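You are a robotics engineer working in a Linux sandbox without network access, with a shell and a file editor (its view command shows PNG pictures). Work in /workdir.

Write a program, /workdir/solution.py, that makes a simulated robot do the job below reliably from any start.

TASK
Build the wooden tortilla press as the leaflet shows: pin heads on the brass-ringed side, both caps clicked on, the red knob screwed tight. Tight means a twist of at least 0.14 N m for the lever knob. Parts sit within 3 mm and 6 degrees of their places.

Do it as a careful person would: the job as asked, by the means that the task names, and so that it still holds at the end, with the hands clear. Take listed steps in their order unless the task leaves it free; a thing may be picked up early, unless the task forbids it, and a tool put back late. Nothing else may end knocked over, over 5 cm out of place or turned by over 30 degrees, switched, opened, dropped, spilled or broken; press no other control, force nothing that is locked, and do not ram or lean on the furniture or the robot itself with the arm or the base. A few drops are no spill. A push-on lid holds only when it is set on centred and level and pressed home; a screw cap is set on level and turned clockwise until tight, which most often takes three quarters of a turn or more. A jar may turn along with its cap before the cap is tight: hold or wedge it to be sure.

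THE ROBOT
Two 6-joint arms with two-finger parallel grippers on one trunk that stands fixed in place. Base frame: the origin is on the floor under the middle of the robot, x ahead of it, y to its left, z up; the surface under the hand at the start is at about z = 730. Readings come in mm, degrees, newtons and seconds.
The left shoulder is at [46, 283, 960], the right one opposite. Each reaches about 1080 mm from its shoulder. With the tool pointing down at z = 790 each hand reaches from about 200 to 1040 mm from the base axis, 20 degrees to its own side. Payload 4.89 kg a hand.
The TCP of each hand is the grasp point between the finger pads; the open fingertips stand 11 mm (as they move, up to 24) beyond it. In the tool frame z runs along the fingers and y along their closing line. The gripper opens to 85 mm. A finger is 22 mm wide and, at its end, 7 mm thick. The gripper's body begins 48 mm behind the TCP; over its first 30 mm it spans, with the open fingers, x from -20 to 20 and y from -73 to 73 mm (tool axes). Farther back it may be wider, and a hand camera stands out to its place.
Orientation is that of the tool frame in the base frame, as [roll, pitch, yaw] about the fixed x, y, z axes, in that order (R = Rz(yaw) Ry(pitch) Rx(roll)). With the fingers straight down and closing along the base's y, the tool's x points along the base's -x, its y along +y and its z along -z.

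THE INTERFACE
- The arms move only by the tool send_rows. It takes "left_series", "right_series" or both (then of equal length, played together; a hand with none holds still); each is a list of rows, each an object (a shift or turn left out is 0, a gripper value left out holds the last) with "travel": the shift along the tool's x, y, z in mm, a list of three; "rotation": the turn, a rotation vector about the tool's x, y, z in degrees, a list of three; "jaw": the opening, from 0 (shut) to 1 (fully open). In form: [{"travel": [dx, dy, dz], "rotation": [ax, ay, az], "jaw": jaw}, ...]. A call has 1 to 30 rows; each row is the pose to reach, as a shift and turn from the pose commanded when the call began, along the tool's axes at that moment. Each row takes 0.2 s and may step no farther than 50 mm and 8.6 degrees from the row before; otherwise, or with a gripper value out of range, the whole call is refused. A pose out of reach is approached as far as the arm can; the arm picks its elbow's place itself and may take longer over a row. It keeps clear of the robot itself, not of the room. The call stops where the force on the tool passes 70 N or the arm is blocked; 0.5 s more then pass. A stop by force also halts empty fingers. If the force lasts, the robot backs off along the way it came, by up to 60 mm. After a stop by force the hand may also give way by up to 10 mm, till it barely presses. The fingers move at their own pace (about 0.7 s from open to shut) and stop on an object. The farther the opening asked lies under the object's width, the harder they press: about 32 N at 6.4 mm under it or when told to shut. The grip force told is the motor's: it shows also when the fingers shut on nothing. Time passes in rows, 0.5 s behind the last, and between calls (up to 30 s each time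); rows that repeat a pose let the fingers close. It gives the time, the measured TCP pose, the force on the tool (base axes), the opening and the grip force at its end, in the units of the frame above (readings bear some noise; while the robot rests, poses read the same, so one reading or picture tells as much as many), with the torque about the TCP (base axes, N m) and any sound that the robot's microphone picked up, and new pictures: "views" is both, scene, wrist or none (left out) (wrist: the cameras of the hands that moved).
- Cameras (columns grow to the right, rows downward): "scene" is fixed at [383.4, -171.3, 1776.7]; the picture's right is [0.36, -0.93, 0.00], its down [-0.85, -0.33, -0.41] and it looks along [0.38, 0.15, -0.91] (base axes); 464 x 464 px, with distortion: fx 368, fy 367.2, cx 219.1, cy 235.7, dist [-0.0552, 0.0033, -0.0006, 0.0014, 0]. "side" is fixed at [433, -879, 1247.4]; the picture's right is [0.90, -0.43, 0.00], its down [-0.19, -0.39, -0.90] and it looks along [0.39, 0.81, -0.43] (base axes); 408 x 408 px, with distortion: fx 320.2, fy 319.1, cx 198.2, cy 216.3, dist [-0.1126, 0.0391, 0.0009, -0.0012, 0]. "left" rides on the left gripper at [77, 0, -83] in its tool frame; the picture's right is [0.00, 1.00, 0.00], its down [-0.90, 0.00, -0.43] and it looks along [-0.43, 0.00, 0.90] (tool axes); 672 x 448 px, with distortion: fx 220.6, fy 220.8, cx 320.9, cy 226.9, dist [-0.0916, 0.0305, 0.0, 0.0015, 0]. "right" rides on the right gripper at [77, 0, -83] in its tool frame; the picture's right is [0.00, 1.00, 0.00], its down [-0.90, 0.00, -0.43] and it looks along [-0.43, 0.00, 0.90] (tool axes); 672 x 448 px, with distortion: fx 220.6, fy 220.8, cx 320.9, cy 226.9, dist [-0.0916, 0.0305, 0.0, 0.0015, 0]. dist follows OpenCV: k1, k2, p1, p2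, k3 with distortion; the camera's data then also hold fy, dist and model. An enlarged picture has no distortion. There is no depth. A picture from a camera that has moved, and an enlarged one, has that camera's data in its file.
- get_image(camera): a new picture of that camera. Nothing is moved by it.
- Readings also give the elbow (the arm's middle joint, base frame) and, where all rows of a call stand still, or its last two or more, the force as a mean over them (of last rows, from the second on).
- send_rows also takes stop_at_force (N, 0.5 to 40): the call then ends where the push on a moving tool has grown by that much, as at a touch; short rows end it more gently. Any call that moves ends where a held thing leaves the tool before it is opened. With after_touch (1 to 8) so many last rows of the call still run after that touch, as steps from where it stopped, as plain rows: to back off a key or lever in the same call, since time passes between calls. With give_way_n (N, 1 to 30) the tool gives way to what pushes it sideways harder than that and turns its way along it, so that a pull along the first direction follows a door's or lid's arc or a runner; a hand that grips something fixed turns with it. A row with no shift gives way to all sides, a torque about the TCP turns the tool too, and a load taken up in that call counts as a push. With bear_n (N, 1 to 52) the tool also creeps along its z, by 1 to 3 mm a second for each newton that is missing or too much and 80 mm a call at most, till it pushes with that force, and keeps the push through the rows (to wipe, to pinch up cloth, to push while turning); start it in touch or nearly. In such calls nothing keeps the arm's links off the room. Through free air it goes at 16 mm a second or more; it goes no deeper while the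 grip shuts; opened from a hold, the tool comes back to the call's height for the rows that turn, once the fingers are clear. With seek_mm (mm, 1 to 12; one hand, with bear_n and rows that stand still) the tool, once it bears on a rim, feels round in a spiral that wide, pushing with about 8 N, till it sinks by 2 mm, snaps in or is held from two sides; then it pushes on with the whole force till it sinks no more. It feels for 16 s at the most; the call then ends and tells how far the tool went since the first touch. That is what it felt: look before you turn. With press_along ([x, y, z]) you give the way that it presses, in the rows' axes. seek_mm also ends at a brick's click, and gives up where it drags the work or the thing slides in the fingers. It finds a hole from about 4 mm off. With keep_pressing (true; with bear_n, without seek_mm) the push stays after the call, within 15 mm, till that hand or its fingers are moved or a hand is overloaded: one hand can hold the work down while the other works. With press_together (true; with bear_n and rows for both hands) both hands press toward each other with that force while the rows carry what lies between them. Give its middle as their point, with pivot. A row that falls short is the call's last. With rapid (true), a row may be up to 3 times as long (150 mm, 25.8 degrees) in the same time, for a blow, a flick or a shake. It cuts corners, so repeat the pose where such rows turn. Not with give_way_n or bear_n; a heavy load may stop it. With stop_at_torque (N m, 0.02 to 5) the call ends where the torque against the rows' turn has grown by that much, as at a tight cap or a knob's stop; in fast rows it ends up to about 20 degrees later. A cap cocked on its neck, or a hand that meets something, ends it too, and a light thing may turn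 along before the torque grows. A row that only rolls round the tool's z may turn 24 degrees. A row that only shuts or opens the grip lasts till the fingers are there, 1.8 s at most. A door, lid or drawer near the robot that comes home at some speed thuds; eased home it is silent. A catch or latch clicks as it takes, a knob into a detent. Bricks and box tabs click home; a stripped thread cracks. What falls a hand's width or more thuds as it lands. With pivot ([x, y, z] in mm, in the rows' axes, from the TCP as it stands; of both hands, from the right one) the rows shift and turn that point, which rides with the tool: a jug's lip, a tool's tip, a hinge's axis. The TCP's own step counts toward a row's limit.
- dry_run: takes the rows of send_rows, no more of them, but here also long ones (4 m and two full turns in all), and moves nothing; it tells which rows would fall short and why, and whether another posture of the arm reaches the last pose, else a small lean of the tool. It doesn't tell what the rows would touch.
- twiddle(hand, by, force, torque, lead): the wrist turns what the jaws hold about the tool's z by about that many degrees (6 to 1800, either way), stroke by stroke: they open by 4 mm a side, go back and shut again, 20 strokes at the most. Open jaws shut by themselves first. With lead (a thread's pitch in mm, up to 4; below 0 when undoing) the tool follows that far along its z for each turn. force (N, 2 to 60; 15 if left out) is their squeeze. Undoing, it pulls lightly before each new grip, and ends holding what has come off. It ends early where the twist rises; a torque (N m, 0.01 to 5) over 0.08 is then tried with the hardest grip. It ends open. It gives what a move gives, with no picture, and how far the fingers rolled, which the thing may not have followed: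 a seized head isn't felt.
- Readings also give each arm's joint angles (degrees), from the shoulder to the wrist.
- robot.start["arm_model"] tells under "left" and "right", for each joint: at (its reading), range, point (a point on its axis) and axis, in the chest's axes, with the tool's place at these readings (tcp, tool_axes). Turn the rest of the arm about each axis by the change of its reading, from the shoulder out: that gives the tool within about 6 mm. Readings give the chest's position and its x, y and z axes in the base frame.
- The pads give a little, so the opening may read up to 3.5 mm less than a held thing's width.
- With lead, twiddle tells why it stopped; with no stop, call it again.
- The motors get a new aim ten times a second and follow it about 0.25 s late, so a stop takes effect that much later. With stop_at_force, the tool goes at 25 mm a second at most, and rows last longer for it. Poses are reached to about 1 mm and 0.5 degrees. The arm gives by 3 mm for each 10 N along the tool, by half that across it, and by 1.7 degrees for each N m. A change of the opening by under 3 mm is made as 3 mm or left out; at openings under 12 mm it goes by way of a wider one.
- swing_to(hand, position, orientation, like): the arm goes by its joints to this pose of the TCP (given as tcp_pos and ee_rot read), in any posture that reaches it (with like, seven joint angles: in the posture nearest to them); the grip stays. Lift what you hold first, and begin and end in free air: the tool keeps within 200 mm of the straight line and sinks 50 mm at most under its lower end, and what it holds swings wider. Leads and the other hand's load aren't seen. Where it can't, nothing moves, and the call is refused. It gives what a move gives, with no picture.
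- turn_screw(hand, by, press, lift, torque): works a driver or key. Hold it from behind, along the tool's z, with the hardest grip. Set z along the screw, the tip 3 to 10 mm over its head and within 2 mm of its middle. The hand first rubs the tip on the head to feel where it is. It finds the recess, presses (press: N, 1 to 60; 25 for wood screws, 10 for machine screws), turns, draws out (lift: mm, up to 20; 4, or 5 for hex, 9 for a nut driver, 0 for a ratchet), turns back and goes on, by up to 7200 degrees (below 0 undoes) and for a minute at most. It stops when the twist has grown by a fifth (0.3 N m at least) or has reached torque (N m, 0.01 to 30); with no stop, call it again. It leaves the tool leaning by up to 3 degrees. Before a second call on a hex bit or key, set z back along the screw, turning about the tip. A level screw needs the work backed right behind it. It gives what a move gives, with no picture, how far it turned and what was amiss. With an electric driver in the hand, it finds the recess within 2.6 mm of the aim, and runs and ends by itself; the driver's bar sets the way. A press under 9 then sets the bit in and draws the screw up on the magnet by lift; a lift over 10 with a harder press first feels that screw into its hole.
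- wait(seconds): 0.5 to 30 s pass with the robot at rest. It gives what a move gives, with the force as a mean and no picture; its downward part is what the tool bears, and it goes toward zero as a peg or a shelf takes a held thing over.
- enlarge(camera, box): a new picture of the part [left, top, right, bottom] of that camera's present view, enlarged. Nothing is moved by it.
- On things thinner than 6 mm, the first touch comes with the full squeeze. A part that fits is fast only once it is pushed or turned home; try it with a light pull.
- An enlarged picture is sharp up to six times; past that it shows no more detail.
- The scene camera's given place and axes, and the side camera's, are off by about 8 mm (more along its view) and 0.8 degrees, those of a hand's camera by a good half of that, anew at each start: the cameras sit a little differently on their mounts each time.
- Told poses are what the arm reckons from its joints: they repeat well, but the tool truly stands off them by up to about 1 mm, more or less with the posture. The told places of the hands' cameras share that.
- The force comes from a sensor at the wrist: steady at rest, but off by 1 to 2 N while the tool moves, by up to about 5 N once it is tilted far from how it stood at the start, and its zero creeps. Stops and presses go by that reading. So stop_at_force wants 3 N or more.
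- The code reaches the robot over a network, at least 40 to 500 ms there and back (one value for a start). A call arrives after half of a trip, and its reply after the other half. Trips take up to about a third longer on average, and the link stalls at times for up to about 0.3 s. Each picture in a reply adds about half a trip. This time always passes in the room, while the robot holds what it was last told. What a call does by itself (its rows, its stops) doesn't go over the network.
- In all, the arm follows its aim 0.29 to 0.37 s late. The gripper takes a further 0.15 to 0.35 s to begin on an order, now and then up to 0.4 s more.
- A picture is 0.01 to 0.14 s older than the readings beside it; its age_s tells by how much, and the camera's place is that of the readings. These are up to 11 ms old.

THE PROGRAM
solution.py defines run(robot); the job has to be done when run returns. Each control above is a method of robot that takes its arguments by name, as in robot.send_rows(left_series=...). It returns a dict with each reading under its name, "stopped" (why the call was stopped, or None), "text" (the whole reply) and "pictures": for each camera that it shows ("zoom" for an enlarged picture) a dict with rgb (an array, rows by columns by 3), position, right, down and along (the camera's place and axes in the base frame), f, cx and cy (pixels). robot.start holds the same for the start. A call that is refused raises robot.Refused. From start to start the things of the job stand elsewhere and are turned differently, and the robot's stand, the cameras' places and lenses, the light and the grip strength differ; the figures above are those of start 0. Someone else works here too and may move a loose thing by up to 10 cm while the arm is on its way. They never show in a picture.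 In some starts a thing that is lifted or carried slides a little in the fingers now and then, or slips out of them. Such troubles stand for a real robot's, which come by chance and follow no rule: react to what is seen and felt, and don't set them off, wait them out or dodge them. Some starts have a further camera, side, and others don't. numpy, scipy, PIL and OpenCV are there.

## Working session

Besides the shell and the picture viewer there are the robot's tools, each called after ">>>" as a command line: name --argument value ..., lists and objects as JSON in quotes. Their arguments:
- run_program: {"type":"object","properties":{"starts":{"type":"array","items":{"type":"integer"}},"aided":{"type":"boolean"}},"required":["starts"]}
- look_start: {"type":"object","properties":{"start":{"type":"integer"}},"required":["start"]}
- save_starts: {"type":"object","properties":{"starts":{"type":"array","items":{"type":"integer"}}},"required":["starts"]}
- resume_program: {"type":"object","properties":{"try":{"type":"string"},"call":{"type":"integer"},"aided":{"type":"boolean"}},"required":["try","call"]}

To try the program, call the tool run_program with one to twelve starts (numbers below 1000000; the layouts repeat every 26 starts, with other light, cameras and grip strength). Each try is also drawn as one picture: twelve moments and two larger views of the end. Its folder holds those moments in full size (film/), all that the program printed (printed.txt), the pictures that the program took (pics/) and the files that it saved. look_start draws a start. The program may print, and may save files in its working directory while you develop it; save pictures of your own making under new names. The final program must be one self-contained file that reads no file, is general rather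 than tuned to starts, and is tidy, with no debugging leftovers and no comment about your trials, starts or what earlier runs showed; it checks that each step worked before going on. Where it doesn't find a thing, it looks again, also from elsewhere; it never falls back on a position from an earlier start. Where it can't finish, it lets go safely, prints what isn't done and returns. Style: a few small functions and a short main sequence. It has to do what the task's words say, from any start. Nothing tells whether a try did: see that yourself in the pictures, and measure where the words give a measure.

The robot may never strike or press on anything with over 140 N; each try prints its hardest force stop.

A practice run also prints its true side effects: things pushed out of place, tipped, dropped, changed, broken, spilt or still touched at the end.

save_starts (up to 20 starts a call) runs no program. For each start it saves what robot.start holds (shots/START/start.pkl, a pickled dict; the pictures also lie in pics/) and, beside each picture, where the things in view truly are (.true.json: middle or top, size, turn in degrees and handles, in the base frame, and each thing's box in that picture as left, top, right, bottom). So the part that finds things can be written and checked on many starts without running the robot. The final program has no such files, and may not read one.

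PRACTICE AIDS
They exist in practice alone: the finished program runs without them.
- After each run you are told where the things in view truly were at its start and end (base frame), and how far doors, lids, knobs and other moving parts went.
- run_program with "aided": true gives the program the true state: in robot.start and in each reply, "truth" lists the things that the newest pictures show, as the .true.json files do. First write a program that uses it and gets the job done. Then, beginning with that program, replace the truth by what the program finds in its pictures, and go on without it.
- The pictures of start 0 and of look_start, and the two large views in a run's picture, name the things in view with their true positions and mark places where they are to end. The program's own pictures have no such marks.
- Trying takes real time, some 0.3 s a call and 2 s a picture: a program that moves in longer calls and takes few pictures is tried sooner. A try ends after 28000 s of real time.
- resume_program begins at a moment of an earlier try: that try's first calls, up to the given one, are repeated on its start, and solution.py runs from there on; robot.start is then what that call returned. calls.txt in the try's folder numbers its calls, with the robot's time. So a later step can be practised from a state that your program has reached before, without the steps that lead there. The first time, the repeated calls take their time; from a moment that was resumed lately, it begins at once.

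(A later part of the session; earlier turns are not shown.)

```bash
cd /workdir && cat src/00_head.py src/10_shapes.py src/12_gripper.py src/15_parts.py
```

```text
"""Assemble the wooden tortilla press in the leaflet's order.

The hand cameras are calibrated on the fingers, the parts are found by colour and measured by
fitting their edges, and every grasp and path is checked for reach and clearance.
Units are mm, degrees and newtons; poses are 4 x 4 matrices in the robot's base frame.
"""
from collections import namedtuple
from contextlib import suppress
from functools import lru_cache
from itertools import product
from operator import itemgetter

import cv2
import numpy as np
from scipy.ndimage import gaussian_filter1d
from scipy.spatial import ConvexHull
from scipy.spatial.transform import Rotation

X, Y, Z = np.eye(3)
TABLE = 730.0
SIDES = {"left": 1, "right": -1}
first = itemgetter(0)


class Trouble(Exception):
    """A step did not go as planned."""


# ---------------------------------------------------------------- poses

def unit(v):
    return np.asarray(v, float) / np.linalg.norm(v)


def pose(position=(0, 0, 0), rotation=np.eye(3)):
    T = np.eye(4)
    T[:3, :3], T[:3, 3] = rotation, position
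    return T


def turn(axis, degrees):
    return pose(rotation=Rotation.from_rotvec(unit(axis) * np.radians(degrees)).as_matrix())


def flat(x, y, yaw=0.0, z=TABLE):
    return pose((x, y, z)) @ turn(Z, yaw)


def tool(azimuth, tilt=0.0, lean=0.0):
    """The tool pointing down with its camera toward the azimuth; a tilt lifts the camera."""
    return turn(Z, azimuth) @ turn(X, 180 + lean) @ turn(Y, tilt)


def inv(T):
    return pose(-T[:3, :3].T @ T[:3, 3], T[:3, :3].T)


def at(T, points):
    return np.asarray(points, float) @ T[:3, :3].T + T[:3, 3]


def shifted(T, shift):
    return pose(T[:3, 3] + shift, T[:3, :3])


def nudge(v):
    """The pose of a shift and a rotation vector, six numbers."""
    return pose(v[:3], Rotation.from_rotvec(v[3:], degrees=True).as_matrix())


def twist(T):
    return np.r_[T[:3, 3], Rotation.from_matrix(T[:3, :3]).as_rotvec(degrees=True)]


def heading(v):
    return np.degrees(np.arctan2(v[1], v[0]))


def gap(A, B):
    """The distance and the angle between two poses."""
    v = twist(inv(A) @ B)
    return np.linalg.norm(v[:3]), np.linalg.norm(v[3:])


# ---------------------------------------------------------------- shapes

class Solid:
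    """A convex body. An edge is its two ends and the normals of its two faces."""

    def __init__(self, points, rounding=0.0):
        points = np.array(points, float)
        hull = ConvexHull(points)
        normals = hull.equations[:, :3]
        self.corners, self.rounding = points[hull.vertices], rounding
        self.planes = np.unique(hull.equations.round(6), axis=0)
        self.edges = np.array([[*points[np.delete(hull.simplices[i], k)], normals[i], normals[j]]
                               for i, others in enumerate(hull.neighbors) for k, j in enumerate(others)
                               if j > i and normals[i] @ normals[j] < 0.99999])
        self.centre = (points.min(0) + points.max(0)) / 2
        self.radius = np.linalg.norm(points - self.centre, axis=1).max()


def box(xs, ys, zs, rounding=0.0):
    return Solid(list(product(xs, ys, zs)), rounding)


def slab(xs, ys, zs, radii, rounding=0.0):
    """A box whose four edges along x have radii: bottom near, bottom far, top far, top near."""
    outline = []
    for k, r in enumerate(radii):
        y, z = ys[0] + r if k in (0, 3) else ys[1] - r, zs[0] + r if k < 2 else zs[1] - r
        outline += [(y + r * np.cos(a), z + r * np.sin(a))
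                    for a in np.radians(180 + 90 * k + np.linspace(0, 90, 6 if r else 1))]
    return Solid([(x, y, z) for x in xs for y, z in outline], rounding)


def lathe(profile, centre=(0, 0, 0), sides=24):
    angles = np.arange(sides) * 2 * np.pi / sides
    return Solid(np.add([(r * np.cos(a), r * np.sin(a), z) for r, z in profile for a in angles], centre))


def circle(centre, normal, radius):
    """The edges of a circle drawn on a face."""
    u = np.cross(normal, Y)
    angles = np.linspace(0, 2 * np.pi, 21)[:, None]
    rim = centre + radius * (np.cos(angles) * u + np.sin(angles) * np.cross(normal, u))
    return np.array([[a, b, normal, normal] for a, b in zip(rim, rim[1:])])


def seam(y, z):
    """The edge of a joint line across the top of a bar."""
    return np.array([[(-13, y, z), (13, y, z), Z, Z]])


def spread(counts):
    """For edges that get so many points each: every point's edge, and how far along it lies."""
    index = np.repeat(np.arange(len(counts)), counts)
    return index, (np.arange(len(index)) - np.repeat(np.cumsum(counts) - counts, counts) + 0.5) / counts[index]


class Shape:
    """Convex solids, with marks drawn on them."""

    def __init__(self, solids, marks=()):
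        self.solids = solids
        self.edges = np.vstack([s.edges for s in solids] + list(marks))
        self.rounding = np.concatenate([np.full(len(s.edges), s.rounding) for s in solids]
                                       + [np.zeros(len(mark)) for mark in marks])
        self.bend = (self.edges[:, 2] * self.edges[:, 3]).sum(1)
        self.lengths = np.linalg.norm(self.edges[:, 1] - self.edges[:, 0], axis=1)
        self.corners = np.vstack([s.corners for s in solids])
        self.centre = (self.corners.min(0) + self.corners.max(0)) / 2
        self.radius = np.linalg.norm(self.corners - self.centre, axis=1).max()
        index, along = spread((self.lengths // 9).astype(int))
        skin = np.vstack([self.corners, self.edges[index, 0]
                          + along[:, None] * (self.edges[index, 1] - self.edges[index, 0])])
        self.skin = skin[np.unique((skin / 3).round(), axis=0, return_index=True)[1]]

    def outline(self, eye, step):
        """Points on the contours, creases and marks that face the eye, their directions and weights."""
        a, b, n1, n2 = self.edges.transpose(1, 0, 2)
        ray = (eye - a) / np.linalg.norm(eye - a, axis=1)[:, None]
        f1, f2, drawn = (ray * n1).sum(1), (ray * n2).sum(1), self.bend > 0.99999
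        contour = f1 * f2 < 0
        crease = ((self.bend < 0.6) | drawn) & (np.minimum(f1, f2) > 0.2)
        out = np.where(contour[:, None], n1 * abs(f2)[:, None] + n2 * abs(f1)[:, None], n1 + n2)
        inset = out / np.linalg.norm(out, axis=1)[:, None] - (n1 + n2) / (1 + self.bend)[:, None]
        counts = np.ceil(self.lengths / step).astype(int) * (contour | crease)
        i, along = spread(counts)
        points = a[i] + (b - a)[i] * along[:, None] + inset[i] * self.rounding[i, None]
        weights = self.lengths[i] / counts[i] / step * np.where(contour | drawn, 1.0, 0.4)[i]
        lift = (n1 * 1.5 * drawn[:, None] - inset * self.rounding[:, None])[i]
        return points, (b - a)[i] / self.lengths[i, None], weights, points + lift

    def hides(self, eye, points):
        """Which points the shape hides from the eye."""
        rays = eye - points
        far = np.linalg.norm(rays, axis=1)
        rays, hidden = rays / far[:, None], np.zeros(len(points), bool)
        for solid in self.solids:
            near = ~hidden & (np.linalg.norm(np.cross(solid.centre - points, rays), axis=1) < solid.radius)
            if near.any():
                rate = rays[near] @ solid.planes[:, :3].T + 1e-9
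                cross = -(points[near] @ solid.planes[:, :3].T + solid.planes[:, 3] + 0.05) / rate
                hidden[near] = (np.where(rate < 0, cross, 0.2).max(1).clip(0.2)
                                < np.minimum(np.where(rate > 0, cross, 1e9).min(1), far[near]))
        return hidden

    def distance(self, points, limit):
        """How near the nearest of the points is, up to the limit; below zero inside."""
        for solid in self.solids:
            near = points[((points - solid.centre) ** 2).sum(1) < (solid.radius + max(limit, 0)) ** 2]
            if len(near):
                limit = min(limit, (near @ solid.planes[:, :3].T + solid.planes[:, 3]).max(1).min())
        return limit


def apart(a, A, b, B, limit):
    """The clearance between the shapes a and b at the poses A and B, up to the limit."""
    if np.linalg.norm(at(A, a.centre) - at(B, b.centre)) > a.radius + b.radius + limit:
        return limit
    T = inv(B) @ A
    return a.distance(at(inv(T), b.skin), b.distance(at(T, a.skin), limit))


def fingertip(opening):
    """How far the fingertips stand beyond the TCP."""
    return np.sqrt(57.15 ** 2 - (opening / 2 - 4.9) ** 2) - 32.0


@lru_cache(None)
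def pad(side, opening):
    tip, arc = fingertip(opening), np.radians(np.linspace(0, 90, 5))
    outline = [(6.2 + 4.8 * np.cos(a), tip - 4.8 + 4.8 * np.sin(a)) for a in arc] + [(11, tip - 37.3)]
    return Solid([(s * x, side * (opening / 2 + y), z) for s in (-1, 1) for x, z in outline for y in (0.2, 6.7)])


@lru_cache(None)
def gripper(opening):
    """The palm, the fingers and their links in the tool frame."""
    tip, half = fingertip(opening), opening / 2
    knuckle = np.interp(opening, (0, 85), (62, 70)), np.interp(opening, (0, 85), (-58, -84))
    solids = [Solid([(x, s * y, z) for x in (-20, 20) for s in (-1, 1) for y, z in ((21, -47), (41, -75), (41, -100))])]
    for s in (-1, 1):
        links = [(19.5, half + 1, tip - 39), (19.5, half + 8, tip - 34), (14, half + 29, tip - 36),
                 (14, half + 33, tip - 44), (14, *knuckle), (14, knuckle[0] - 8, knuckle[1] - 9), (19.5, 6, -75)]
        solids += [pad(s, opening), box((-7.5, 7.5), (s * (half + 6), s * (half + 13.5)), (tip - 38, tip - 2)),
                   Solid([(k * x, s * y, z) for x, y, z in links for k in (-1, 1)])]
    return Shape(solids)


WRIST = Shape([lathe([(41, -100), (41, -290)], sides=12), box((-58, -20), (-18, 18), (-120, -80)),
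               Solid([(x, y, z) for x, z in ((35, -127), (97, -104), (86, -75), (60, -87)) for y in (-18, 18)])])
HOUSING = Shape([lathe([(45, -58), (45, 134)], sides=12)])
TUBE = Shape([lathe([(35, -62), (62, -30), (62, 330)], sides=12)])
# ---------------------------------------------------------------- the parts
# A part's x runs along the hinge pins, away from the brass; it goes to its seat along its -z.

LOW, TALL = (105, 63), (-105, 103)
SPARE, LET_GO = 16, 7
ROUGH = 5.0


class Kind:
    """A shape, the grips on it, the turns that leave it as it is, and the ways it rests on the table."""

    def __init__(self, shape, grips, spins, rests):
        self.shape, self.grips, self.spins, self.rests = shape, grips, spins, rests


class Grip:
    """A pose of the tool on a part, with the pads' ends over a point and down to its height.
    A grip that costs ROUGH or more only serves to shift the part."""

    def __init__(self, orientation, width, point, cost):
        T = orientation @ pose((0, 0, 11 - fingertip(width)))
        low = min(at(T, pad(s, w).corners)[:, 2].min() for s in (-1, 1) for w in (width, width + SPARE))
        self.pose, self.width, self.cost = shifted(T, np.subtract(point, low * Z)), width, cost


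def bar_grips(width, places, floor, azimuths=(90, -90), extra=0.0):
    return [Grip(tool(azimuth, tilt, lean), width, (0, y, floor),
                 extra + abs(tilt) / 20 + (ROUGH + abs(lean) / 5 if lean or y != places[0] else 0))
            for y in places for azimuth in azimuths
            for tilt, lean in [(t, 0) for t in (0, 15, -15, 30, -30, 45)] + [(0, k) for k in (12, -12, 24, -24)]]


def round_grips(width, floor, choices):
    """Grips on a round part, each by its tilt, its distance from the axis and its cost."""
    return [Grip(tool(0, tilt), width, (-np.sign(tilt) * aside, 0, floor), cost) for tilt, aside, cost in choices]


def bores(half, y, z):
    return [circle((s * (half - 1.1), y, z), s * X, 4.6) for s in (-1, 1)]


def spins(count):
    return [turn(Z, 360 * k / count) for k in range(count)]


UPRIGHT = np.eye(4)
BASE = Kind(
    Shape([box((-80, 80), (-125, 125), (0, 28), 2.8), box((-15.8, 15.8), (-125, -119), (28, 89))]
          + [slab((s * 15.8, s * 31.6), ys, (28, top), (0, 0, 16, 16), 0.8)
             for s in (-1, 1) for ys, top in (((-125, -85), 121), ((81.3, 125), 81))],
          [c for y, z in (LOW, TALL) for c in bores(31.6, y, z) + [circle((-32.2, y, z), -X, 14)]]),
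    [Grip(tool(azimuth, tilt), 63, (0, y, z - 8), abs(tilt) / 20)
     for y, z in (LOW, TALL) for azimuth in (90, -90) for tilt in (0, 20, -20)],
    spins(1), [UPRIGHT])
LID = Kind(
    Shape([box((-80, 80), (-80, 80), (0, 22), 2.8), slab((-15.1, 15.1), (-70, 118), (22, 48.2), (0, 12, 12, 0), 1.5)]
          + [lathe([(4, 48), (4, 57.7), (3, 58.7)], (0, y, 0), 12) for y in (20, -20)], bores(15.1, 105, 35)),
    bar_grips(30, (5, -50, 60), 25), spins(1), [UPRIGHT])
BLOCK = Kind(
    Shape([box((-15, 15), (-36, 36), (0, 14.1), 1.1)], [circle((0, y, 13), Z, 4.4) for y in (-20, 20)]),
    bar_grips(30, (0,), 2, (90,)) + bar_grips(69, (0,), 2, (0,), ROUGH), spins(2), [UPRIGHT])
STUD = Shape([lathe([(3, 26), (3, 37), (2, 38)], (0, 132, 0), 12)])
LEVER = Kind(
    Shape([slab((-15.1, 15.1), (-118.2, 150), (0, 26.3), (7, 0, 0, 7), 1.4), *STUD.solids],
          [*bores(15.1, -105, 13.2), seam(-90.5, 26)]),
    bar_grips(30, (-24, 16, 50), 3), spins(1), [UPRIGHT])
PIN = Kind(
    Shape([lathe([(9, 0), (9, 15), (8, 16)]), lathe([(2.5, -75), (4, -73.5), (4, 0)], sides=16)]),
    round_grips(18, 1.5, [(60, 6, 0), (68, 5.5, 1), (80, 4.5, ROUGH), (105, 5, ROUGH), (-75, 5, ROUGH),
                          (-60, 6, ROUGH)]),
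    spins(24), [pose((0, 0, 9)) @ turn(Y, 86.1)])
CAP = Kind(
    Shape([lathe([(9, 0), (9, 15), (7, 17)])]),
    round_grips(18, 2, [(45, 0, 0), (38, 0, 1), (60, 6, 3), (0, 0, ROUGH), (25, 0, ROUGH), (-25, 0, ROUGH)]),
    spins(24), [UPRIGHT])
KNOB = Kind(
    Shape([lathe([(10.2, 0), (10.2, 9.5)]), lathe([(10.2, 9.5), (17, 13), (17, 26), (14.3, 28.6), (8, 30.7)])]),
    round_grips(34, 12, [(0, 0, 0), (20, 0, ROUGH), (40, 0, ROUGH), (-25, 0, ROUGH)]),
    spins(24), [UPRIGHT])


class Body:
    """Something whose pose is estimated."""

    def __init__(self, shape, where):
        self.shape, self.pose = shape, where


class Part:
    """A part of the press. Its seat is a pose on its host, and its last run to it begins so far above.
    It rides with its carrier: a hand, its host, or nothing."""

    def __init__(self, name, kind, host=None, seat=None, run=0.0):
        self.name, self.kind, self.shape, self.host, self.seat, self.run = name, kind, kind.shape, host, seat, run
        self.carrier = self.offset = None

    @property
    def pose(self):
        if self.carrier is None:
            return self.offset
        return None if self.carrier.pose is None else self.carrier.pose @ self.offset

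    @pose.setter
    def pose(self, T):
        self.offset = T if self.carrier is None else inv(self.carrier.pose) @ T

    def ride(self, carrier):
        self.carrier, self.pose = carrier, self.pose

    def rides_on(self, part):
        return self.carrier is part or isinstance(self.carrier, Part) and self.carrier.rides_on(part)

    @property
    def loose(self):
        return self.carrier is None and self.host is not None

    @property
    def home(self):
        """Where the part belongs, with its host as it stands or as it will."""
        return (self.host.home if self.host.loose else self.host.pose) @ self.seat


def kit():
    """The parts in the leaflet's order."""
    base = Part("base", BASE)
    lid = Part("lid", LID, base, pose((0, 0, 28)), 105)
    block = Part("block", BLOCK, lid, pose((0, 0, 48)), 25)
    lever = Part("lever", LEVER, base, pose((0, 0, 90)), 45)
    knob = Part("knob", KNOB, lever, pose((0, 132, 26)), 30)
    low, tall = ([Part(f"{name} pin", PIN, base, pose((-32.2, *hinge)) @ turn(Y, -90), 95),
                  Part(f"{name} cap", CAP, base, pose((32, *hinge)) @ turn(Y, 90), 22)]
                 for name, hinge in (("lid", LOW), ("lever", TALL)))
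    return [base, lid, *low, block, lever, *tall, knob]
```

```bash
cd /workdir && cat src/20_vision.py src/30_arm.py
```

```text
# ---------------------------------------------------------------- pictures

CAMERA = pose((77, 0, -83)) @ turn(Y, -25.5) @ turn(Z, 90)
PICTURE = np.array([672, 448])
TRIALS = np.random.default_rng(0).uniform(-2, 2, (5000, 6))

Probe = namedtuple("Probe", "points slopes weights scale offsets strength places")


def lens(points, picture):
    """The pixels of points given in a camera's axes."""
    x, y = (points[:, :2] / points[:, 2:].clip(1)).T
    k1, k2, p1, p2, _ = picture.get("dist", [0] * 5)
    r2 = np.minimum(x * x + y * y, 9)
    k = 1 + k1 * r2 + k2 * r2 * r2
    return np.c_[(x * k + 2 * p1 * x * y + p2 * (r2 + 2 * x * x)) * picture["f"] + picture["cx"],
                 (y * k + p1 * (r2 + 2 * y * y) + 2 * p2 * x * y) * picture.get("fy", picture["f"]) + picture["cy"]]


def sample(image, pixels, border=cv2.BORDER_REPLICATE):
    return cv2.remap(image, pixels.astype(np.float32), None, cv2.INTER_LINEAR, borderMode=border)


class View:
    """A picture of a hand camera, with the tool's pose and the gripper that is in the way."""

    def __init__(self, picture, mount, opening):
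        axes = np.c_[picture["right"], picture["down"], picture["along"]]
        self.tool = pose(picture["position"], Rotation.from_matrix(axes).as_matrix()) @ inv(CAMERA)
        self.picture, self.mount = picture, mount
        self.gripper = Body(gripper(round(opening)), self.tool)
        self.logs = np.log(cv2.GaussianBlur(picture["rgb"].astype(np.float32), (0, 0), 0.7) + 20)
        light = self.logs.mean(2, keepdims=True)
        self.contrast = 2 * (self.logs - light) + 0.7 * light

    @property
    def camera(self):
        return self.tool @ self.mount.pose

    def pixels(self, points):
        return lens(at(inv(self.camera), points), self.picture)

    def shows(self, points, bodies):
        """Which points are in the picture and hidden by none of the bodies."""
        pixels, eye = self.pixels(points), self.camera[:3, 3]
        seen = ((pixels > 3) & (pixels < PICTURE - 4)).all(1)
        for body in bodies:
            back = inv(body.pose)
            seen[seen] = ~body.shape.hides(at(back, eye), at(back, points[seen]))
        return seen

    def edges(self, pixels, normals, reach):
        """Along each normal: the steps taken, the strength of an edge at each (0 to 1) and its exact place."""
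        step = 0.5 if reach < 10 else 1.0
        offsets = step * np.arange(-(reach // step) - 4, reach // step + 5)
        across = pixels[:, None] + offsets[:, None] * normals[:, None]
        aside = (normals[:, ::-1] * (2, -2))[:, None]
        profile = sum(sample(self.contrast, across + k * aside) for k in (-1, 0, 1)) / 3
        slope = np.linalg.norm(gaussian_filter1d(profile, 1, axis=1, order=1), axis=2) / step
        before, here, after = slope[:, :-2], slope[:, 1:-1], slope[:, 2:]
        fraction = (before - after) / np.minimum(2 * (before - 2 * here + after), -1e-9)
        return (offsets[1:-1], (here > before) * (here >= after) * here / (here + 0.05),
                offsets[1:-1] + step * fraction.clip(-1, 1))

    def probe(self, body, others, reach):
        """The edges within reach (mm) of points on a body's outline; None where it is out of sight.
        The slopes tell how a shift of a point moves it toward them; the scale is in pixels per mm."""
        eye = at(inv(body.pose), self.camera[:3, 3])
        scale = self.picture["f"] / max(np.linalg.norm(body.shape.centre - eye), 0.8 * body.shape.radius)
        points, ways, weights, lifted = body.shape.outline(eye, 6 / scale)
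        seen = self.shows(at(body.pose, lifted), [body, *others])
        if seen.sum() < 4:
            return None
        points, ways = at(body.pose, points[seen]), ways[seen] @ body.pose[:3, :3].T
        pixels = self.pixels(points)
        slopes = np.stack([self.pixels(points + 0.1 * axis) - pixels for axis in (X, Y, Z)], 2) / 0.1
        tangents = (slopes @ ways[..., None])[..., 0]
        lengths = np.linalg.norm(tangents, axis=1) + 1e-9
        normals = tangents[:, ::-1] * (1, -1) / lengths[:, None]
        offsets, strength, places = self.edges(pixels, normals, max(2.5, reach * scale))
        return Probe(points, (normals[:, None] @ slopes)[:, 0] / scale, weights[seen] * np.minimum(1, lengths / scale),
                     scale, offsets / scale, strength, places / scale)


def probes(sights, mover, frame, reach):
    """The probe of each sight, and how a nudge of the mover in the frame shifts its points."""
    for view, body, others in sights:
        probe = view.probe(body, others, reach)
        if probe:
            sign, axes = (-1, view.tool @ frame) if mover is view.mount else (1, frame)
            local = probe.slopes @ axes[:3, :3]
            yield probe, sign * np.c_[local, np.radians(np.cross(at(inv(axes), probe.points), local))]


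def scan(sights, mover, frame, trials):
    """The trial nudge that puts most of the outline near edges."""
    scores = np.zeros(len(trials))
    for probe, rows in probes(sights, mover, frame, 2 + 1.5 * abs(trials).max()):
        step = probe.offsets[1] - probe.offsets[0]
        slack = np.hypot(0.06 * abs(trials).max(), 1 / probe.scale) / step
        near = np.max([np.roll(probe.strength, k, 1) * np.exp(-0.5 * (k / slack) ** 2)
                       for k in range(-int(2 * slack), int(2 * slack) + 1)], 0)
        index = ((trials @ rows.T - probe.offsets[0]) / step).round().astype(int).clip(0, len(probe.offsets) - 1)
        scores += near[np.arange(len(rows)), index] @ probe.weights
    return trials[scores.argmax()]


def adjust(sights, mover, frame, tolerances):
    """Fit the pose of a body, or of a camera's mount, to the edges in pictures.

    A sight is a view, a body and the bodies that may hide it. The tolerances are three shifts and
    three turns in the frame. Gives the share of the outline that lies on edges in the end,
    or a half where none of it is in sight.
    """
    start, prior = mover.pose, np.array(tolerances, float) ** -2
    change, support = scan(sights, mover, frame, TRIALS * tolerances), 0.0
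    for reach in (1.5, 1.2, 1, 0.7, 0.5, 0.5):
        mover.pose = frame @ nudge(change) @ inv(frame) @ start
        normal, push, hits, total = np.diag(prior), -prior * change, 0.5, 1.0
        for probe, rows in probes(sights, mover, frame, 2.5 * reach):
            width = max(reach, 1 / probe.scale)
            best = np.arange(len(rows)), (probe.strength * np.exp(-(probe.offsets / width) ** 2 / 4)).argmax(1)
            misses, strength = probe.places[best], probe.strength[best]
            trust = probe.weights * strength / (1 + (misses / 0.6 / width) ** 2) / (0.12 + (1.2 / probe.scale) ** 2)
            normal, push = normal + rows.T @ (rows * trust[:, None]), push + rows.T @ (trust * misses)
            hits += probe.weights @ ((strength > 0.25) & (abs(misses) < 0.25 + 0.9 / probe.scale))
            total += probe.weights.sum()
        change, support = change + np.linalg.solve(normal, push), hits / total
    mover.pose = frame @ nudge(change) @ inv(frame) @ start
    return support
# ---------------------------------------------------------------- arms

SHOULDER = np.array([60.0, 420.0, 960.0])
UPPER_ARM, FOREARM, OFFSET, WRIST_LINK, TOOL_LENGTH = 425.0, 392.0, 134.0, 100.0, 242.0
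MIRROR = np.diag([1.0, -1.0, 1.0, 1.0])


def cross(a, b):
    return np.array([a[1] * b[2] - a[2] * b[1], a[2] * b[0] - a[0] * b[2], a[0] * b[1] - a[1] * b[0]])


def joints(side, T):
    """The six joint angles that put the tool at a pose, or None."""
    T = T if side == "left" else MIRROR @ T @ MIRROR
    x, z = T[:3, 0], T[:3, 2]
    wrist = T[:3, 3] - TOOL_LENGTH * z - SHOULDER
    swing = np.arctan2(wrist[1], wrist[0]) + np.arcsin(min(1, OFFSET / np.hypot(*wrist[:2])))
    ahead = np.array([np.cos(swing), np.sin(swing), 0])
    across = cross(Z, ahead)
    link = unit(cross(z, across) + 1e-9)
    out, up = (wrist - WRIST_LINK * link) @ ahead, wrist[2] - WRIST_LINK * link[2]
    cosine = (out ** 2 + up ** 2 - UPPER_ARM ** 2 - FOREARM ** 2) / (2 * UPPER_ARM * FOREARM)
    if abs(cosine) > 1:
        return None
    elbow = np.arccos(cosine)
    shoulder = np.arctan2(out, up) - np.arctan2(FOREARM * np.sin(elbow), UPPER_ARM + FOREARM * cosine)
    return np.degrees([swing, shoulder, elbow, np.arctan2(link @ ahead, link[2]), np.arcsin(z @ across),
                       np.arctan2(cross(link, x) @ z, -link @ x)])


def links(side, angles):
    """The poses of the forearm, of the wrist's two housings and of the tool at these joint angles."""
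    swing, shoulder, elbow, pitch, bend, roll = np.radians(angles)
    ahead = np.array([np.cos(swing), np.sin(swing), 0])
    across = cross(Z, ahead)
    upper, fore, link = (np.sin(a) * ahead + np.cos(a) * Z for a in (shoulder, shoulder + elbow, pitch))
    axis = np.sin(bend) * across + np.cos(bend) * cross(across, link)
    end = SHOULDER + UPPER_ARM * upper + FOREARM * fore
    knee = end - OFFSET * across
    frames = [(end, across, -fore), (end, fore, -across), (knee, across, link),
              (knee + WRIST_LINK * link + TOOL_LENGTH * axis, np.sin(roll) * cross(axis, link) - np.cos(roll) * link, axis)]
    poses = [pose(point, np.array([x, cross(z, x), z]).T) for point, x, z in frames]
    return poses if side == "left" else [MIRROR @ T @ MIRROR for T in poses]


def arm_shapes(side, T, opening):
    """The posed shapes of the gripper and, where the pose is in reach, of the arm behind it."""
    angles = joints(side, T)
    arm = [] if angles is None else zip((TUBE, HOUSING, HOUSING), links(side, angles))
    return [(gripper(round(opening)), T), (WRIST, T), *arm]


def strain(side, T):
    """How awkward a pose is for the arm; infinite where it is out of reach."""
    angles = joints(side, T) if T[2, 2] < -0.5 else None
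    if angles is None or angles[2] < 18 or abs(angles[5]) > 168:
        return np.inf
    return (max(0, 48 - angles[2]) / 15) ** 2 + (max(0, abs(angles[5]) - 120) / 30) ** 2 + (T[2, 1] / 0.3) ** 2


def line(A, B, step=25.0):
    """Poses along the straight way from A to B."""
    distance, angle = gap(A, B)
    count = int(max(distance / step, angle / 5)) + 1
    return [A @ nudge(twist(inv(A) @ B) * k / count) for k in range(1, count + 1)]


class Hand:
    """An arm with its gripper and camera, the part that it holds and the spot where it took that part."""

    def __init__(self, robot, side):
        self.robot, self.side, self.mount = robot, side, Body(None, CAMERA)
        self.part = self.spot = None
        self.read(robot.start)

    def read(self, reply, aim=None):
        """Take in a reply. The pose aimed at is kept where it was reached, as it bears no noise."""
        told = pose(reply[f"{self.side}_tcp_pos"],
                    Rotation.from_euler("xyz", reply[f"{self.side}_ee_rot"], degrees=True).as_matrix())
        self.pose = told if aim is None or reply["stopped"] or max(gap(told, aim)) > 2 else aim
        self.opening = float(np.clip(reply[f"{self.side}_grip_width"], 0, 85))
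        return reply

    def leave(self, carrier=None):
        """Hand the held part over to another carrier, or to none."""
        part, self.part = self.part, None
        part.ride(carrier)
        return part

    def rows(self, path, opening=None):
        jaw = {} if opening is None else {"jaw": min(1.0, opening / 85)}
        steps = [twist(inv(self.pose) @ T) for T in path]
        return {f"{self.side}_series": [{"travel": v[:3].tolist(), "rotation": v[3:].tolist(), **jaw} for v in steps]}

    def follow(self, path, opening=None, **options):
        """Go through the poses. Tells whether a touch that was asked for ended the way."""
        for i in range(0, len(path), 30):
            aim = path[:i + 30][-1]
            reply = self.read(self.robot.send_rows(**self.rows(path[i:i + 30], opening), **options), aim)
            if self.part and (self.opening < 8 or "left the tool" in reply["text"]):
                raise Trouble(f"the {self.leave().name} slipped out of the fingers")
            if reply["stopped"] and "stop_at_force" in options:
                return True
            if reply["stopped"] or gap(self.pose, aim)[0] > 6:
                raise Trouble(f"the {self.side} hand was held up on its way")
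        return False

    def move(self, goal, step=25.0, **options):
        return self.follow(line(self.pose, goal, step), **options)

    def bring(self, goal, step=25.0, **options):
        """Move the held part straight to a pose."""
        return self.move(goal @ inv(self.part.offset), step, **options)

    def roll(self, angle, **options):
        """Turn about the tool's axis until the last joint stands at an angle, clockwise being positive."""
        needed = angle + SIDES[self.side] * joints(self.side, self.pose)[5]
        self.follow([self.pose @ turn(Z, a) for a in np.linspace(0, needed, 18)[1:]], **options)

    def jaws(self, opening):
        self.follow([self.pose] * 3, opening)

    def look(self, points):
        """A picture taken at rest, enlarged to what holds the points."""
        pixels = lens(at(inv(self.pose @ self.mount.pose), points), self.robot.start["pictures"][self.side])
        low, high = pixels.min(0).clip(0, PICTURE), pixels.max(0).clip(0, PICTURE)
        half = PICTURE / 2 * np.clip(1.15 * ((high - low) / PICTURE).max(), 1 / 6, 0.7)
        middle = np.clip((low + high) / 2, half, PICTURE - half)
        frame = np.r_[middle - half, middle + half].round().astype(int).tolist()
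        self.robot.wait(seconds=0.5)
        view = View(self.robot.enlarge(camera=self.side, box=frame)["pictures"]["zoom"], self.mount, self.opening)
        self.pose = view.tool
        return view
```

```bash
cd /workdir && cat src/40_plan.py src/42_measure.py
```

```text
# ---------------------------------------------------------------- planning

MARGIN = 12.0


class Cell:
    """The robot and what it knows of the table."""

    def __init__(self, robot):
        self.robot, self.parts = robot, kit()
        self.hands = [Hand(robot, side) for side in SIDES]
        self.base = self.parts[0]
        self.clutter, self.edge, self.top = np.zeros((0, 3)), None, None

    def other(self, hand):
        return self.hands[hand is self.hands[0]]

    def bodies(self, *left_out):
        """The parts whose places are known."""
        return [part for part in self.parts if part.pose is not None and part not in left_out]

    def holds(self, points):
        """Whether all the points lie over the table's top."""
        rows, columns = ((points[:, :2] - GRID[0, 0]) / STEP).astype(int).clip(0, np.subtract(self.top.shape, 1)).T
        return self.top[rows, columns].all()

    def able(self, part):
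        """The hands that can fit a part: pins come from the brass side, caps from the other."""
        brass = self.hands[int(self.base.pose[1, 0] > 0)]
        return [brass] if part.kind is PIN else [self.other(brass)] if part.kind is CAP else self.hands

    def clearance(self, shapes, bodies, limit=MARGIN):
        """How near the posed shapes come to the bodies or to other things on the table."""
        for shape, T in shapes:
            for body in bodies:
                limit = apart(shape, T, body.shape, body.pose, limit)
            near = self.clutter[(abs(self.clutter - at(T, shape.centre)) < shape.radius + limit).all(1)]
            limit = shape.distance(at(inv(T), near), limit)
        return limit


def lowest(shapes):
    return min(at(T, shape.corners)[:, 2].min() for shape, T in shapes) - TABLE


def hover(part):
    """The way up from a grip to where the camera takes in the part."""
    return min(40 + part.shape.radius / 2, 105) * Z


def reach_cost(hand, T, way):
    return max(strain(hand.side, shifted(T, shift)) for shift in (0, way, way * (1, 1, 0) + max(way[2], 110) * Z))


def stances(cell, holds, poses, way, bodies, spare=LET_GO):
    """For each hand and grip that work on a part at one of the poses: the cost, and that pose.
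    The hand comes and goes along the way."""
    found = {}
    for hand, grip in holds:
        best = np.inf
        for cost, i in sorted((reach_cost(hand, P @ grip.pose, way), i) for i, P in enumerate(poses)):
            if cost >= best:
                break
            T, wide = poses[i] @ grip.pose, grip.width + spare
            shapes = [s for k in (0, 0.3, 0.6, 1) for s in arm_shapes(hand.side, shifted(T, k * way), wide)]
            if lowest(shapes[:1]) < 1 or lowest(shapes[1:5]) < 8:
                continue
            room = cell.clearance(shapes, bodies)
            cost += 0.03 * (MARGIN - room) ** 2 if room > 1 else np.inf
            if cost < best:
                best, found[hand, grip] = cost, (cost + grip.cost / 2, poses[i])
    return found


def picks(cell, part, where, holds):
    return stances(cell, holds, [where @ spin for spin in part.kind.spins], hover(part), cell.bodies(part), SPARE)


def seat_options(cell, part):
    """The holds that may take a part to its seat, its poses there and the way back from it."""
    holds = list(product(cell.able(part), [grip for grip in part.kind.grips if grip.cost < ROUGH]))
    return holds, [part.home @ spin for spin in part.kind.spins], part.run * part.home[:3, 2]


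def seats(cell, part, bodies):
    return stances(cell, *seat_options(cell, part), bodies)


Plan = namedtuple("Plan", "cost hand grip source goal")


def best_plan(sources, goals):
    """The cheapest hold that works at both ends, or None."""
    return min((Plan(sources[hold][0] + goals[hold][0], *hold, sources[hold][1], goals[hold][1])
                for hold in sources if hold in goals), key=lambda plan: plan.cost, default=None)


def free_spots(cell, part, keep_free):
    """Poses on the table where a part has room, the nearest first, each with its cost."""
    spots = [(rank, flat(x, y, yaw) @ rest) for x in np.arange(cell.edge + 50, 1000, 40) for y in range(-520, 441, 40)
             for rank, rest in enumerate(part.kind.rests)
             for yaw in range(0, 360, 360 if len(part.kind.spins) > 2 and rest[2, 2] ** 2 > 0.99 else 30)]
    for rank, spot in sorted(spots, key=lambda item: np.linalg.norm(item[1][:2, 3] - part.pose[:2, 3])):
        corners = at(spot, part.shape.corners)
        if cell.holds(corners - (20, 0, 0)):
            room = cell.clearance([(part.shape, spot)], [*cell.bodies(part), *keep_free], 40)
            if room > 15:
                yield spot, rank + 0.005 * (40 - room) ** 2 + gap(spot, part.pose)[0] / 100


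def relay_plan(cell, part, goals, keep_free=()):
    """A plan that shifts a part to a spot from which it can go to its seat, or else to a handier one; or None."""
    sources = picks(cell, part, part.pose, product(cell.hands, part.kind.grips))
    sources = dict(sorted(sources.items(), key=lambda item: item[1][0])[:12])
    plans, leading_on = [], 0
    for spot, cost in free_spots(cell, part, keep_free) if sources else ():
        plan = best_plan(sources, picks(cell, part, spot, sources))
        if plan:
            onward = best_plan(picks(cell, part, spot, goals), goals)
            leading_on += onward is not None
            cost += onward.cost if onward else 100 + 5 * cost + gap(spot, cell.base.pose)[0] / 10
            plans.append(plan._replace(cost=plan.cost + cost))
        if leading_on > 25:
            break
    return min(plans, key=lambda plan: plan.cost, default=None)


def sweep(start, goal):
    """The room that the base needs to slide from one pose to another."""
    return [Body(BASE.shape, T) for T in line(start, goal, 15)] if max(gap(start, goal)) > 1 else []


def in_the_way(cell, bodies):
    return [part for part in cell.parts if part.loose
            and any(apart(part.shape, part.pose, body.shape, body.pose, 22) < 22 for body in bodies)]


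def building_cost(cell, limit):
    """How awkward all the fitting is with the base where it stands; it stops counting at the limit."""
    total = 0.0
    for part in [part for part in cell.parts[::-1] if part.loose]:
        holds, poses, way = seat_options(cell, part)
        total += min(reach_cost(hand, T @ grip.pose, way) + grip.cost / 2 for hand, grip in holds for T in poses)
        if total > limit:
            break
    return total


def building_site(cell):
    """The pose of the base that best trades an easy reach against the work of sliding it there."""
    base, start = cell.base, cell.base.pose
    best = (np.inf, start)
    moves = product(range(-160, 81, 20), range(-120, 121, 30), range(-24, 25, 12))
    for cost, x, y, yaw in sorted((np.hypot(np.hypot(x, y), 2 * yaw) / 40 + bool(x or y or yaw), x, y, yaw)
                                  for x, y, yaw in moves):
        base.pose = shifted(start @ turn(Z, yaw), (x, y, 0))
        ends = at(base.pose, [(0, -125, 0), (0, 137, 0)])[:, 0] - cell.edge
        if cost < best[0] and ends[0] > -20 and ends[1] > 15 and cell.clearance([(base.shape, base.pose)], []) >= MARGIN:
            cost += building_cost(cell, best[0] - cost)
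            if cost < best[0]:
                best = min(best, (cost + 2 * len(in_the_way(cell, sweep(start, base.pose))), base.pose),
                           key=lambda option: option[0])
    base.pose = start
    return best[1]


def route(cell, hand, goal, opening, level):
    """Poses up to a level, across and down to the goal, and by how much that way is tighter than its ends."""
    def shapes(T):
        return arm_shapes(hand.side, T, opening) + ([(hand.part.shape, T @ hand.part.offset)] if hand.part else [])

    def raised(T):
        return shifted(T, max(0, level - lowest(shapes(T))) * Z)

    ends = [joints(hand.side, raised(T)) for T in (hand.pose, goal)]
    if ends[0] is None or ends[1] is None:
        return np.inf, None
    count = int(max(gap(hand.pose, goal)[0] / 25, abs(ends[1] - ends[0]).sum() / 8)) + 1
    across = [raised(links(hand.side, angles)[-1]) for angles in np.linspace(*ends, count + 1)]
    path = [T for A, B in zip([hand.pose] + across, across + [goal]) if max(gap(A, B)) > 0.01 for T in line(A, B, 35)]
    if any(joints(hand.side, T) is None for T in path):
        return np.inf, None
    other = cell.other(hand)
    bodies = cell.bodies(hand.part) + [Body(*posed) for posed in arm_shapes(other.side, other.pose, other.opening)]
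    rooms = [cell.clearance(shapes(T), bodies) for T in [hand.pose, *path]]
    loss = min(rooms[0], rooms[-1]) - min(rooms)
    return loss if loss < 1 or min(rooms) > 4 else np.inf, path


def travel(cell, hand, goal, opening=None):
    """Take the hand to a pose by a clear way: a load low over the table, an empty hand above everything."""
    best = (np.inf, None)
    for level in (25, 50, 80, 110, 145, 180, 230) if hand.part else (160, 130, 100, 70, 40, 200, 260):
        if best[0] >= 1:
            best = min(best, route(cell, hand, goal, hand.opening if opening is None else opening, level), key=first)
    if best[0] == np.inf:
        raise Trouble(f"no clear way for the {hand.side} hand")
    hand.follow(best[1], opening)


def park(cell, hand):
    travel(cell, hand, pose((500, 430 * SIDES[hand.side], 1020)) @ tool(180))
# ---------------------------------------------------------------- measuring

def calibrate(cell, hand):
    """Find how the camera sits on the hand, from where it sees the finger pads."""
    for tilt in (30, 10, 45):
        travel(cell, hand, pose((640, 360 * SIDES[hand.side] - 60, 1030)) @ tool(180, tilt))
        sights = []
        for opening in (30, 85):
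            hand.jaws(opening)
            view = hand.look(at(hand.pose, list(product((-25, 25), (-58, 58), (-35, 35)))))
            pads, solids = Shape([pad(s, hand.opening) for s in (-1, 1)]), view.gripper.shape.solids
            sights.append((view, Body(pads, view.tool), [Body(Shape(solids[2:4] + solids[5:]), view.tool)]))
        if adjust(sights, hand.mount, CAMERA, (5, 5, 6, 0.4, 0.4, 0.4)) > 0.75:
            return
        hand.mount.pose = CAMERA
    raise Trouble(f"the {hand.side} camera could not be calibrated")


def sight(cell, view, part):
    return view, part, [view.gripper, *cell.bodies(part)]


def load(cell, part):
    """A part and all that rides on it."""
    return [body for body in cell.bodies() if body is part or body.rides_on(part)]


def fit(cell, view, part, start, mm, degrees):
    """Fit a part with its load, from a pose that may be so far off. Gives the support and the pose.
    The base's height is left free, to take up the arm's own error."""
    part.pose = shifted(start, (TABLE - start[2, 3]) * Z) if part is cell.base else start
    tolerances = mm, mm, 1.5 if part is cell.base else 0.5, 0.05, 0.05, degrees
    sights = [sight(cell, view, body) for body in load(cell, part)]
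    return adjust(sights, part, pose(at(part.pose, part.shape.centre)), tolerances), part.pose


def fit_held(cell, view, hand):
    """Fit the part between the pads. It counts as having slid only where that suits the picture better."""
    part, start = hand.part, hand.part.pose
    frame, fits = hand.pose @ pose((0, 0, fingertip(hand.opening) - 11)), []
    for mm, degrees, doubt in ((0.5, 0.3, 0.0), (3, 3, 0.1 if part.kind is PIN else 0.02)):
        part.pose = start
        support = adjust([sight(cell, view, part)], part, frame, (mm, 0.3, mm, 0.5, degrees, 0.5))
        fits.append((support - doubt, part.pose))
    part.pose = max(fits, key=first)[1]


def around(part, margin):
    return at(part.pose, part.shape.corners + margin * np.sign(part.shape.corners - part.shape.centre))


def stud_support(hand, lever_pose):
    """How well a close look bears out a stud on the lever at this pose."""
    stud, centre = Body(STUD, lever_pose), at(lever_pose, STUD.centre)
    view = hand.look(centre[None])
    return adjust([(view, stud, [view.gripper])], stud, pose(centre), (0.7, 0.7, 0.5, 0.05, 0.05, 0.05))


def measure(cell, hand, part):
    """Look at a part from close by and correct its pose; a fitted one is measured with the whole press."""
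    view = hand.look(around(part, 12 if part.carrier is None else 40))
    part = part if part.carrier is None else cell.base
    start = part.pose
    starts = flips(part, start) if part.kind is PIN or load(cell, part) == [cell.base] else [start]
    support, T = max((fit(cell, view, part, option, 4, 3) for option in starts), key=first)
    part.pose = T if support > 0.6 else start
    if support <= 0.6:
        raise Trouble(f"the {part.name} is not where it was")
    if part.kind is LEVER and stud_support(hand, T) < stud_support(hand, flips(part, T)[1]):
        fit(cell, view, part, flips(part, T)[1], 2, 0.5)


def inspect(cell):
    """Measure the press from above, with the hand that is at it."""
    above = pose(at(cell.base.pose, cell.base.shape.centre) + (-60, 0, 180)) @ tool(180, 10)
    hand = min(cell.hands, key=lambda hand: strain(hand.side, above) + gap(hand.pose, above)[0] / 100)
    park(cell, cell.other(hand))
    travel(cell, hand, above, 85)
    measure(cell, hand, cell.base)


def aim(cell, hand, seat):
    """Bring the held part by eye before its seat."""
    part, host, base = hand.part, hand.part.host, cell.base
    for _ in range(4):
        size = 30 if part.kind in (PIN, CAP) else 80
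        region = at(host.pose @ seat, list(product((-size, size), (-size, size), (0,))))
        view = hand.look(np.vstack([region, around(part, 0)]))
        fit_held(cell, view, hand)
        if fit(cell, view, base, base.pose, 1.5, 0.5)[0] < 0.4:
            raise Trouble("the base is not where it was")
        if host is not base:
            fit(cell, view, host, host.pose, 0.7, 0.2)
        wanted = host.pose @ seat @ pose((0, 0, part.run))
        distance, angle = gap(part.pose, wanted)
        hand.bring(wanted)
        if distance < 1.5 and angle < 1:
            break
```

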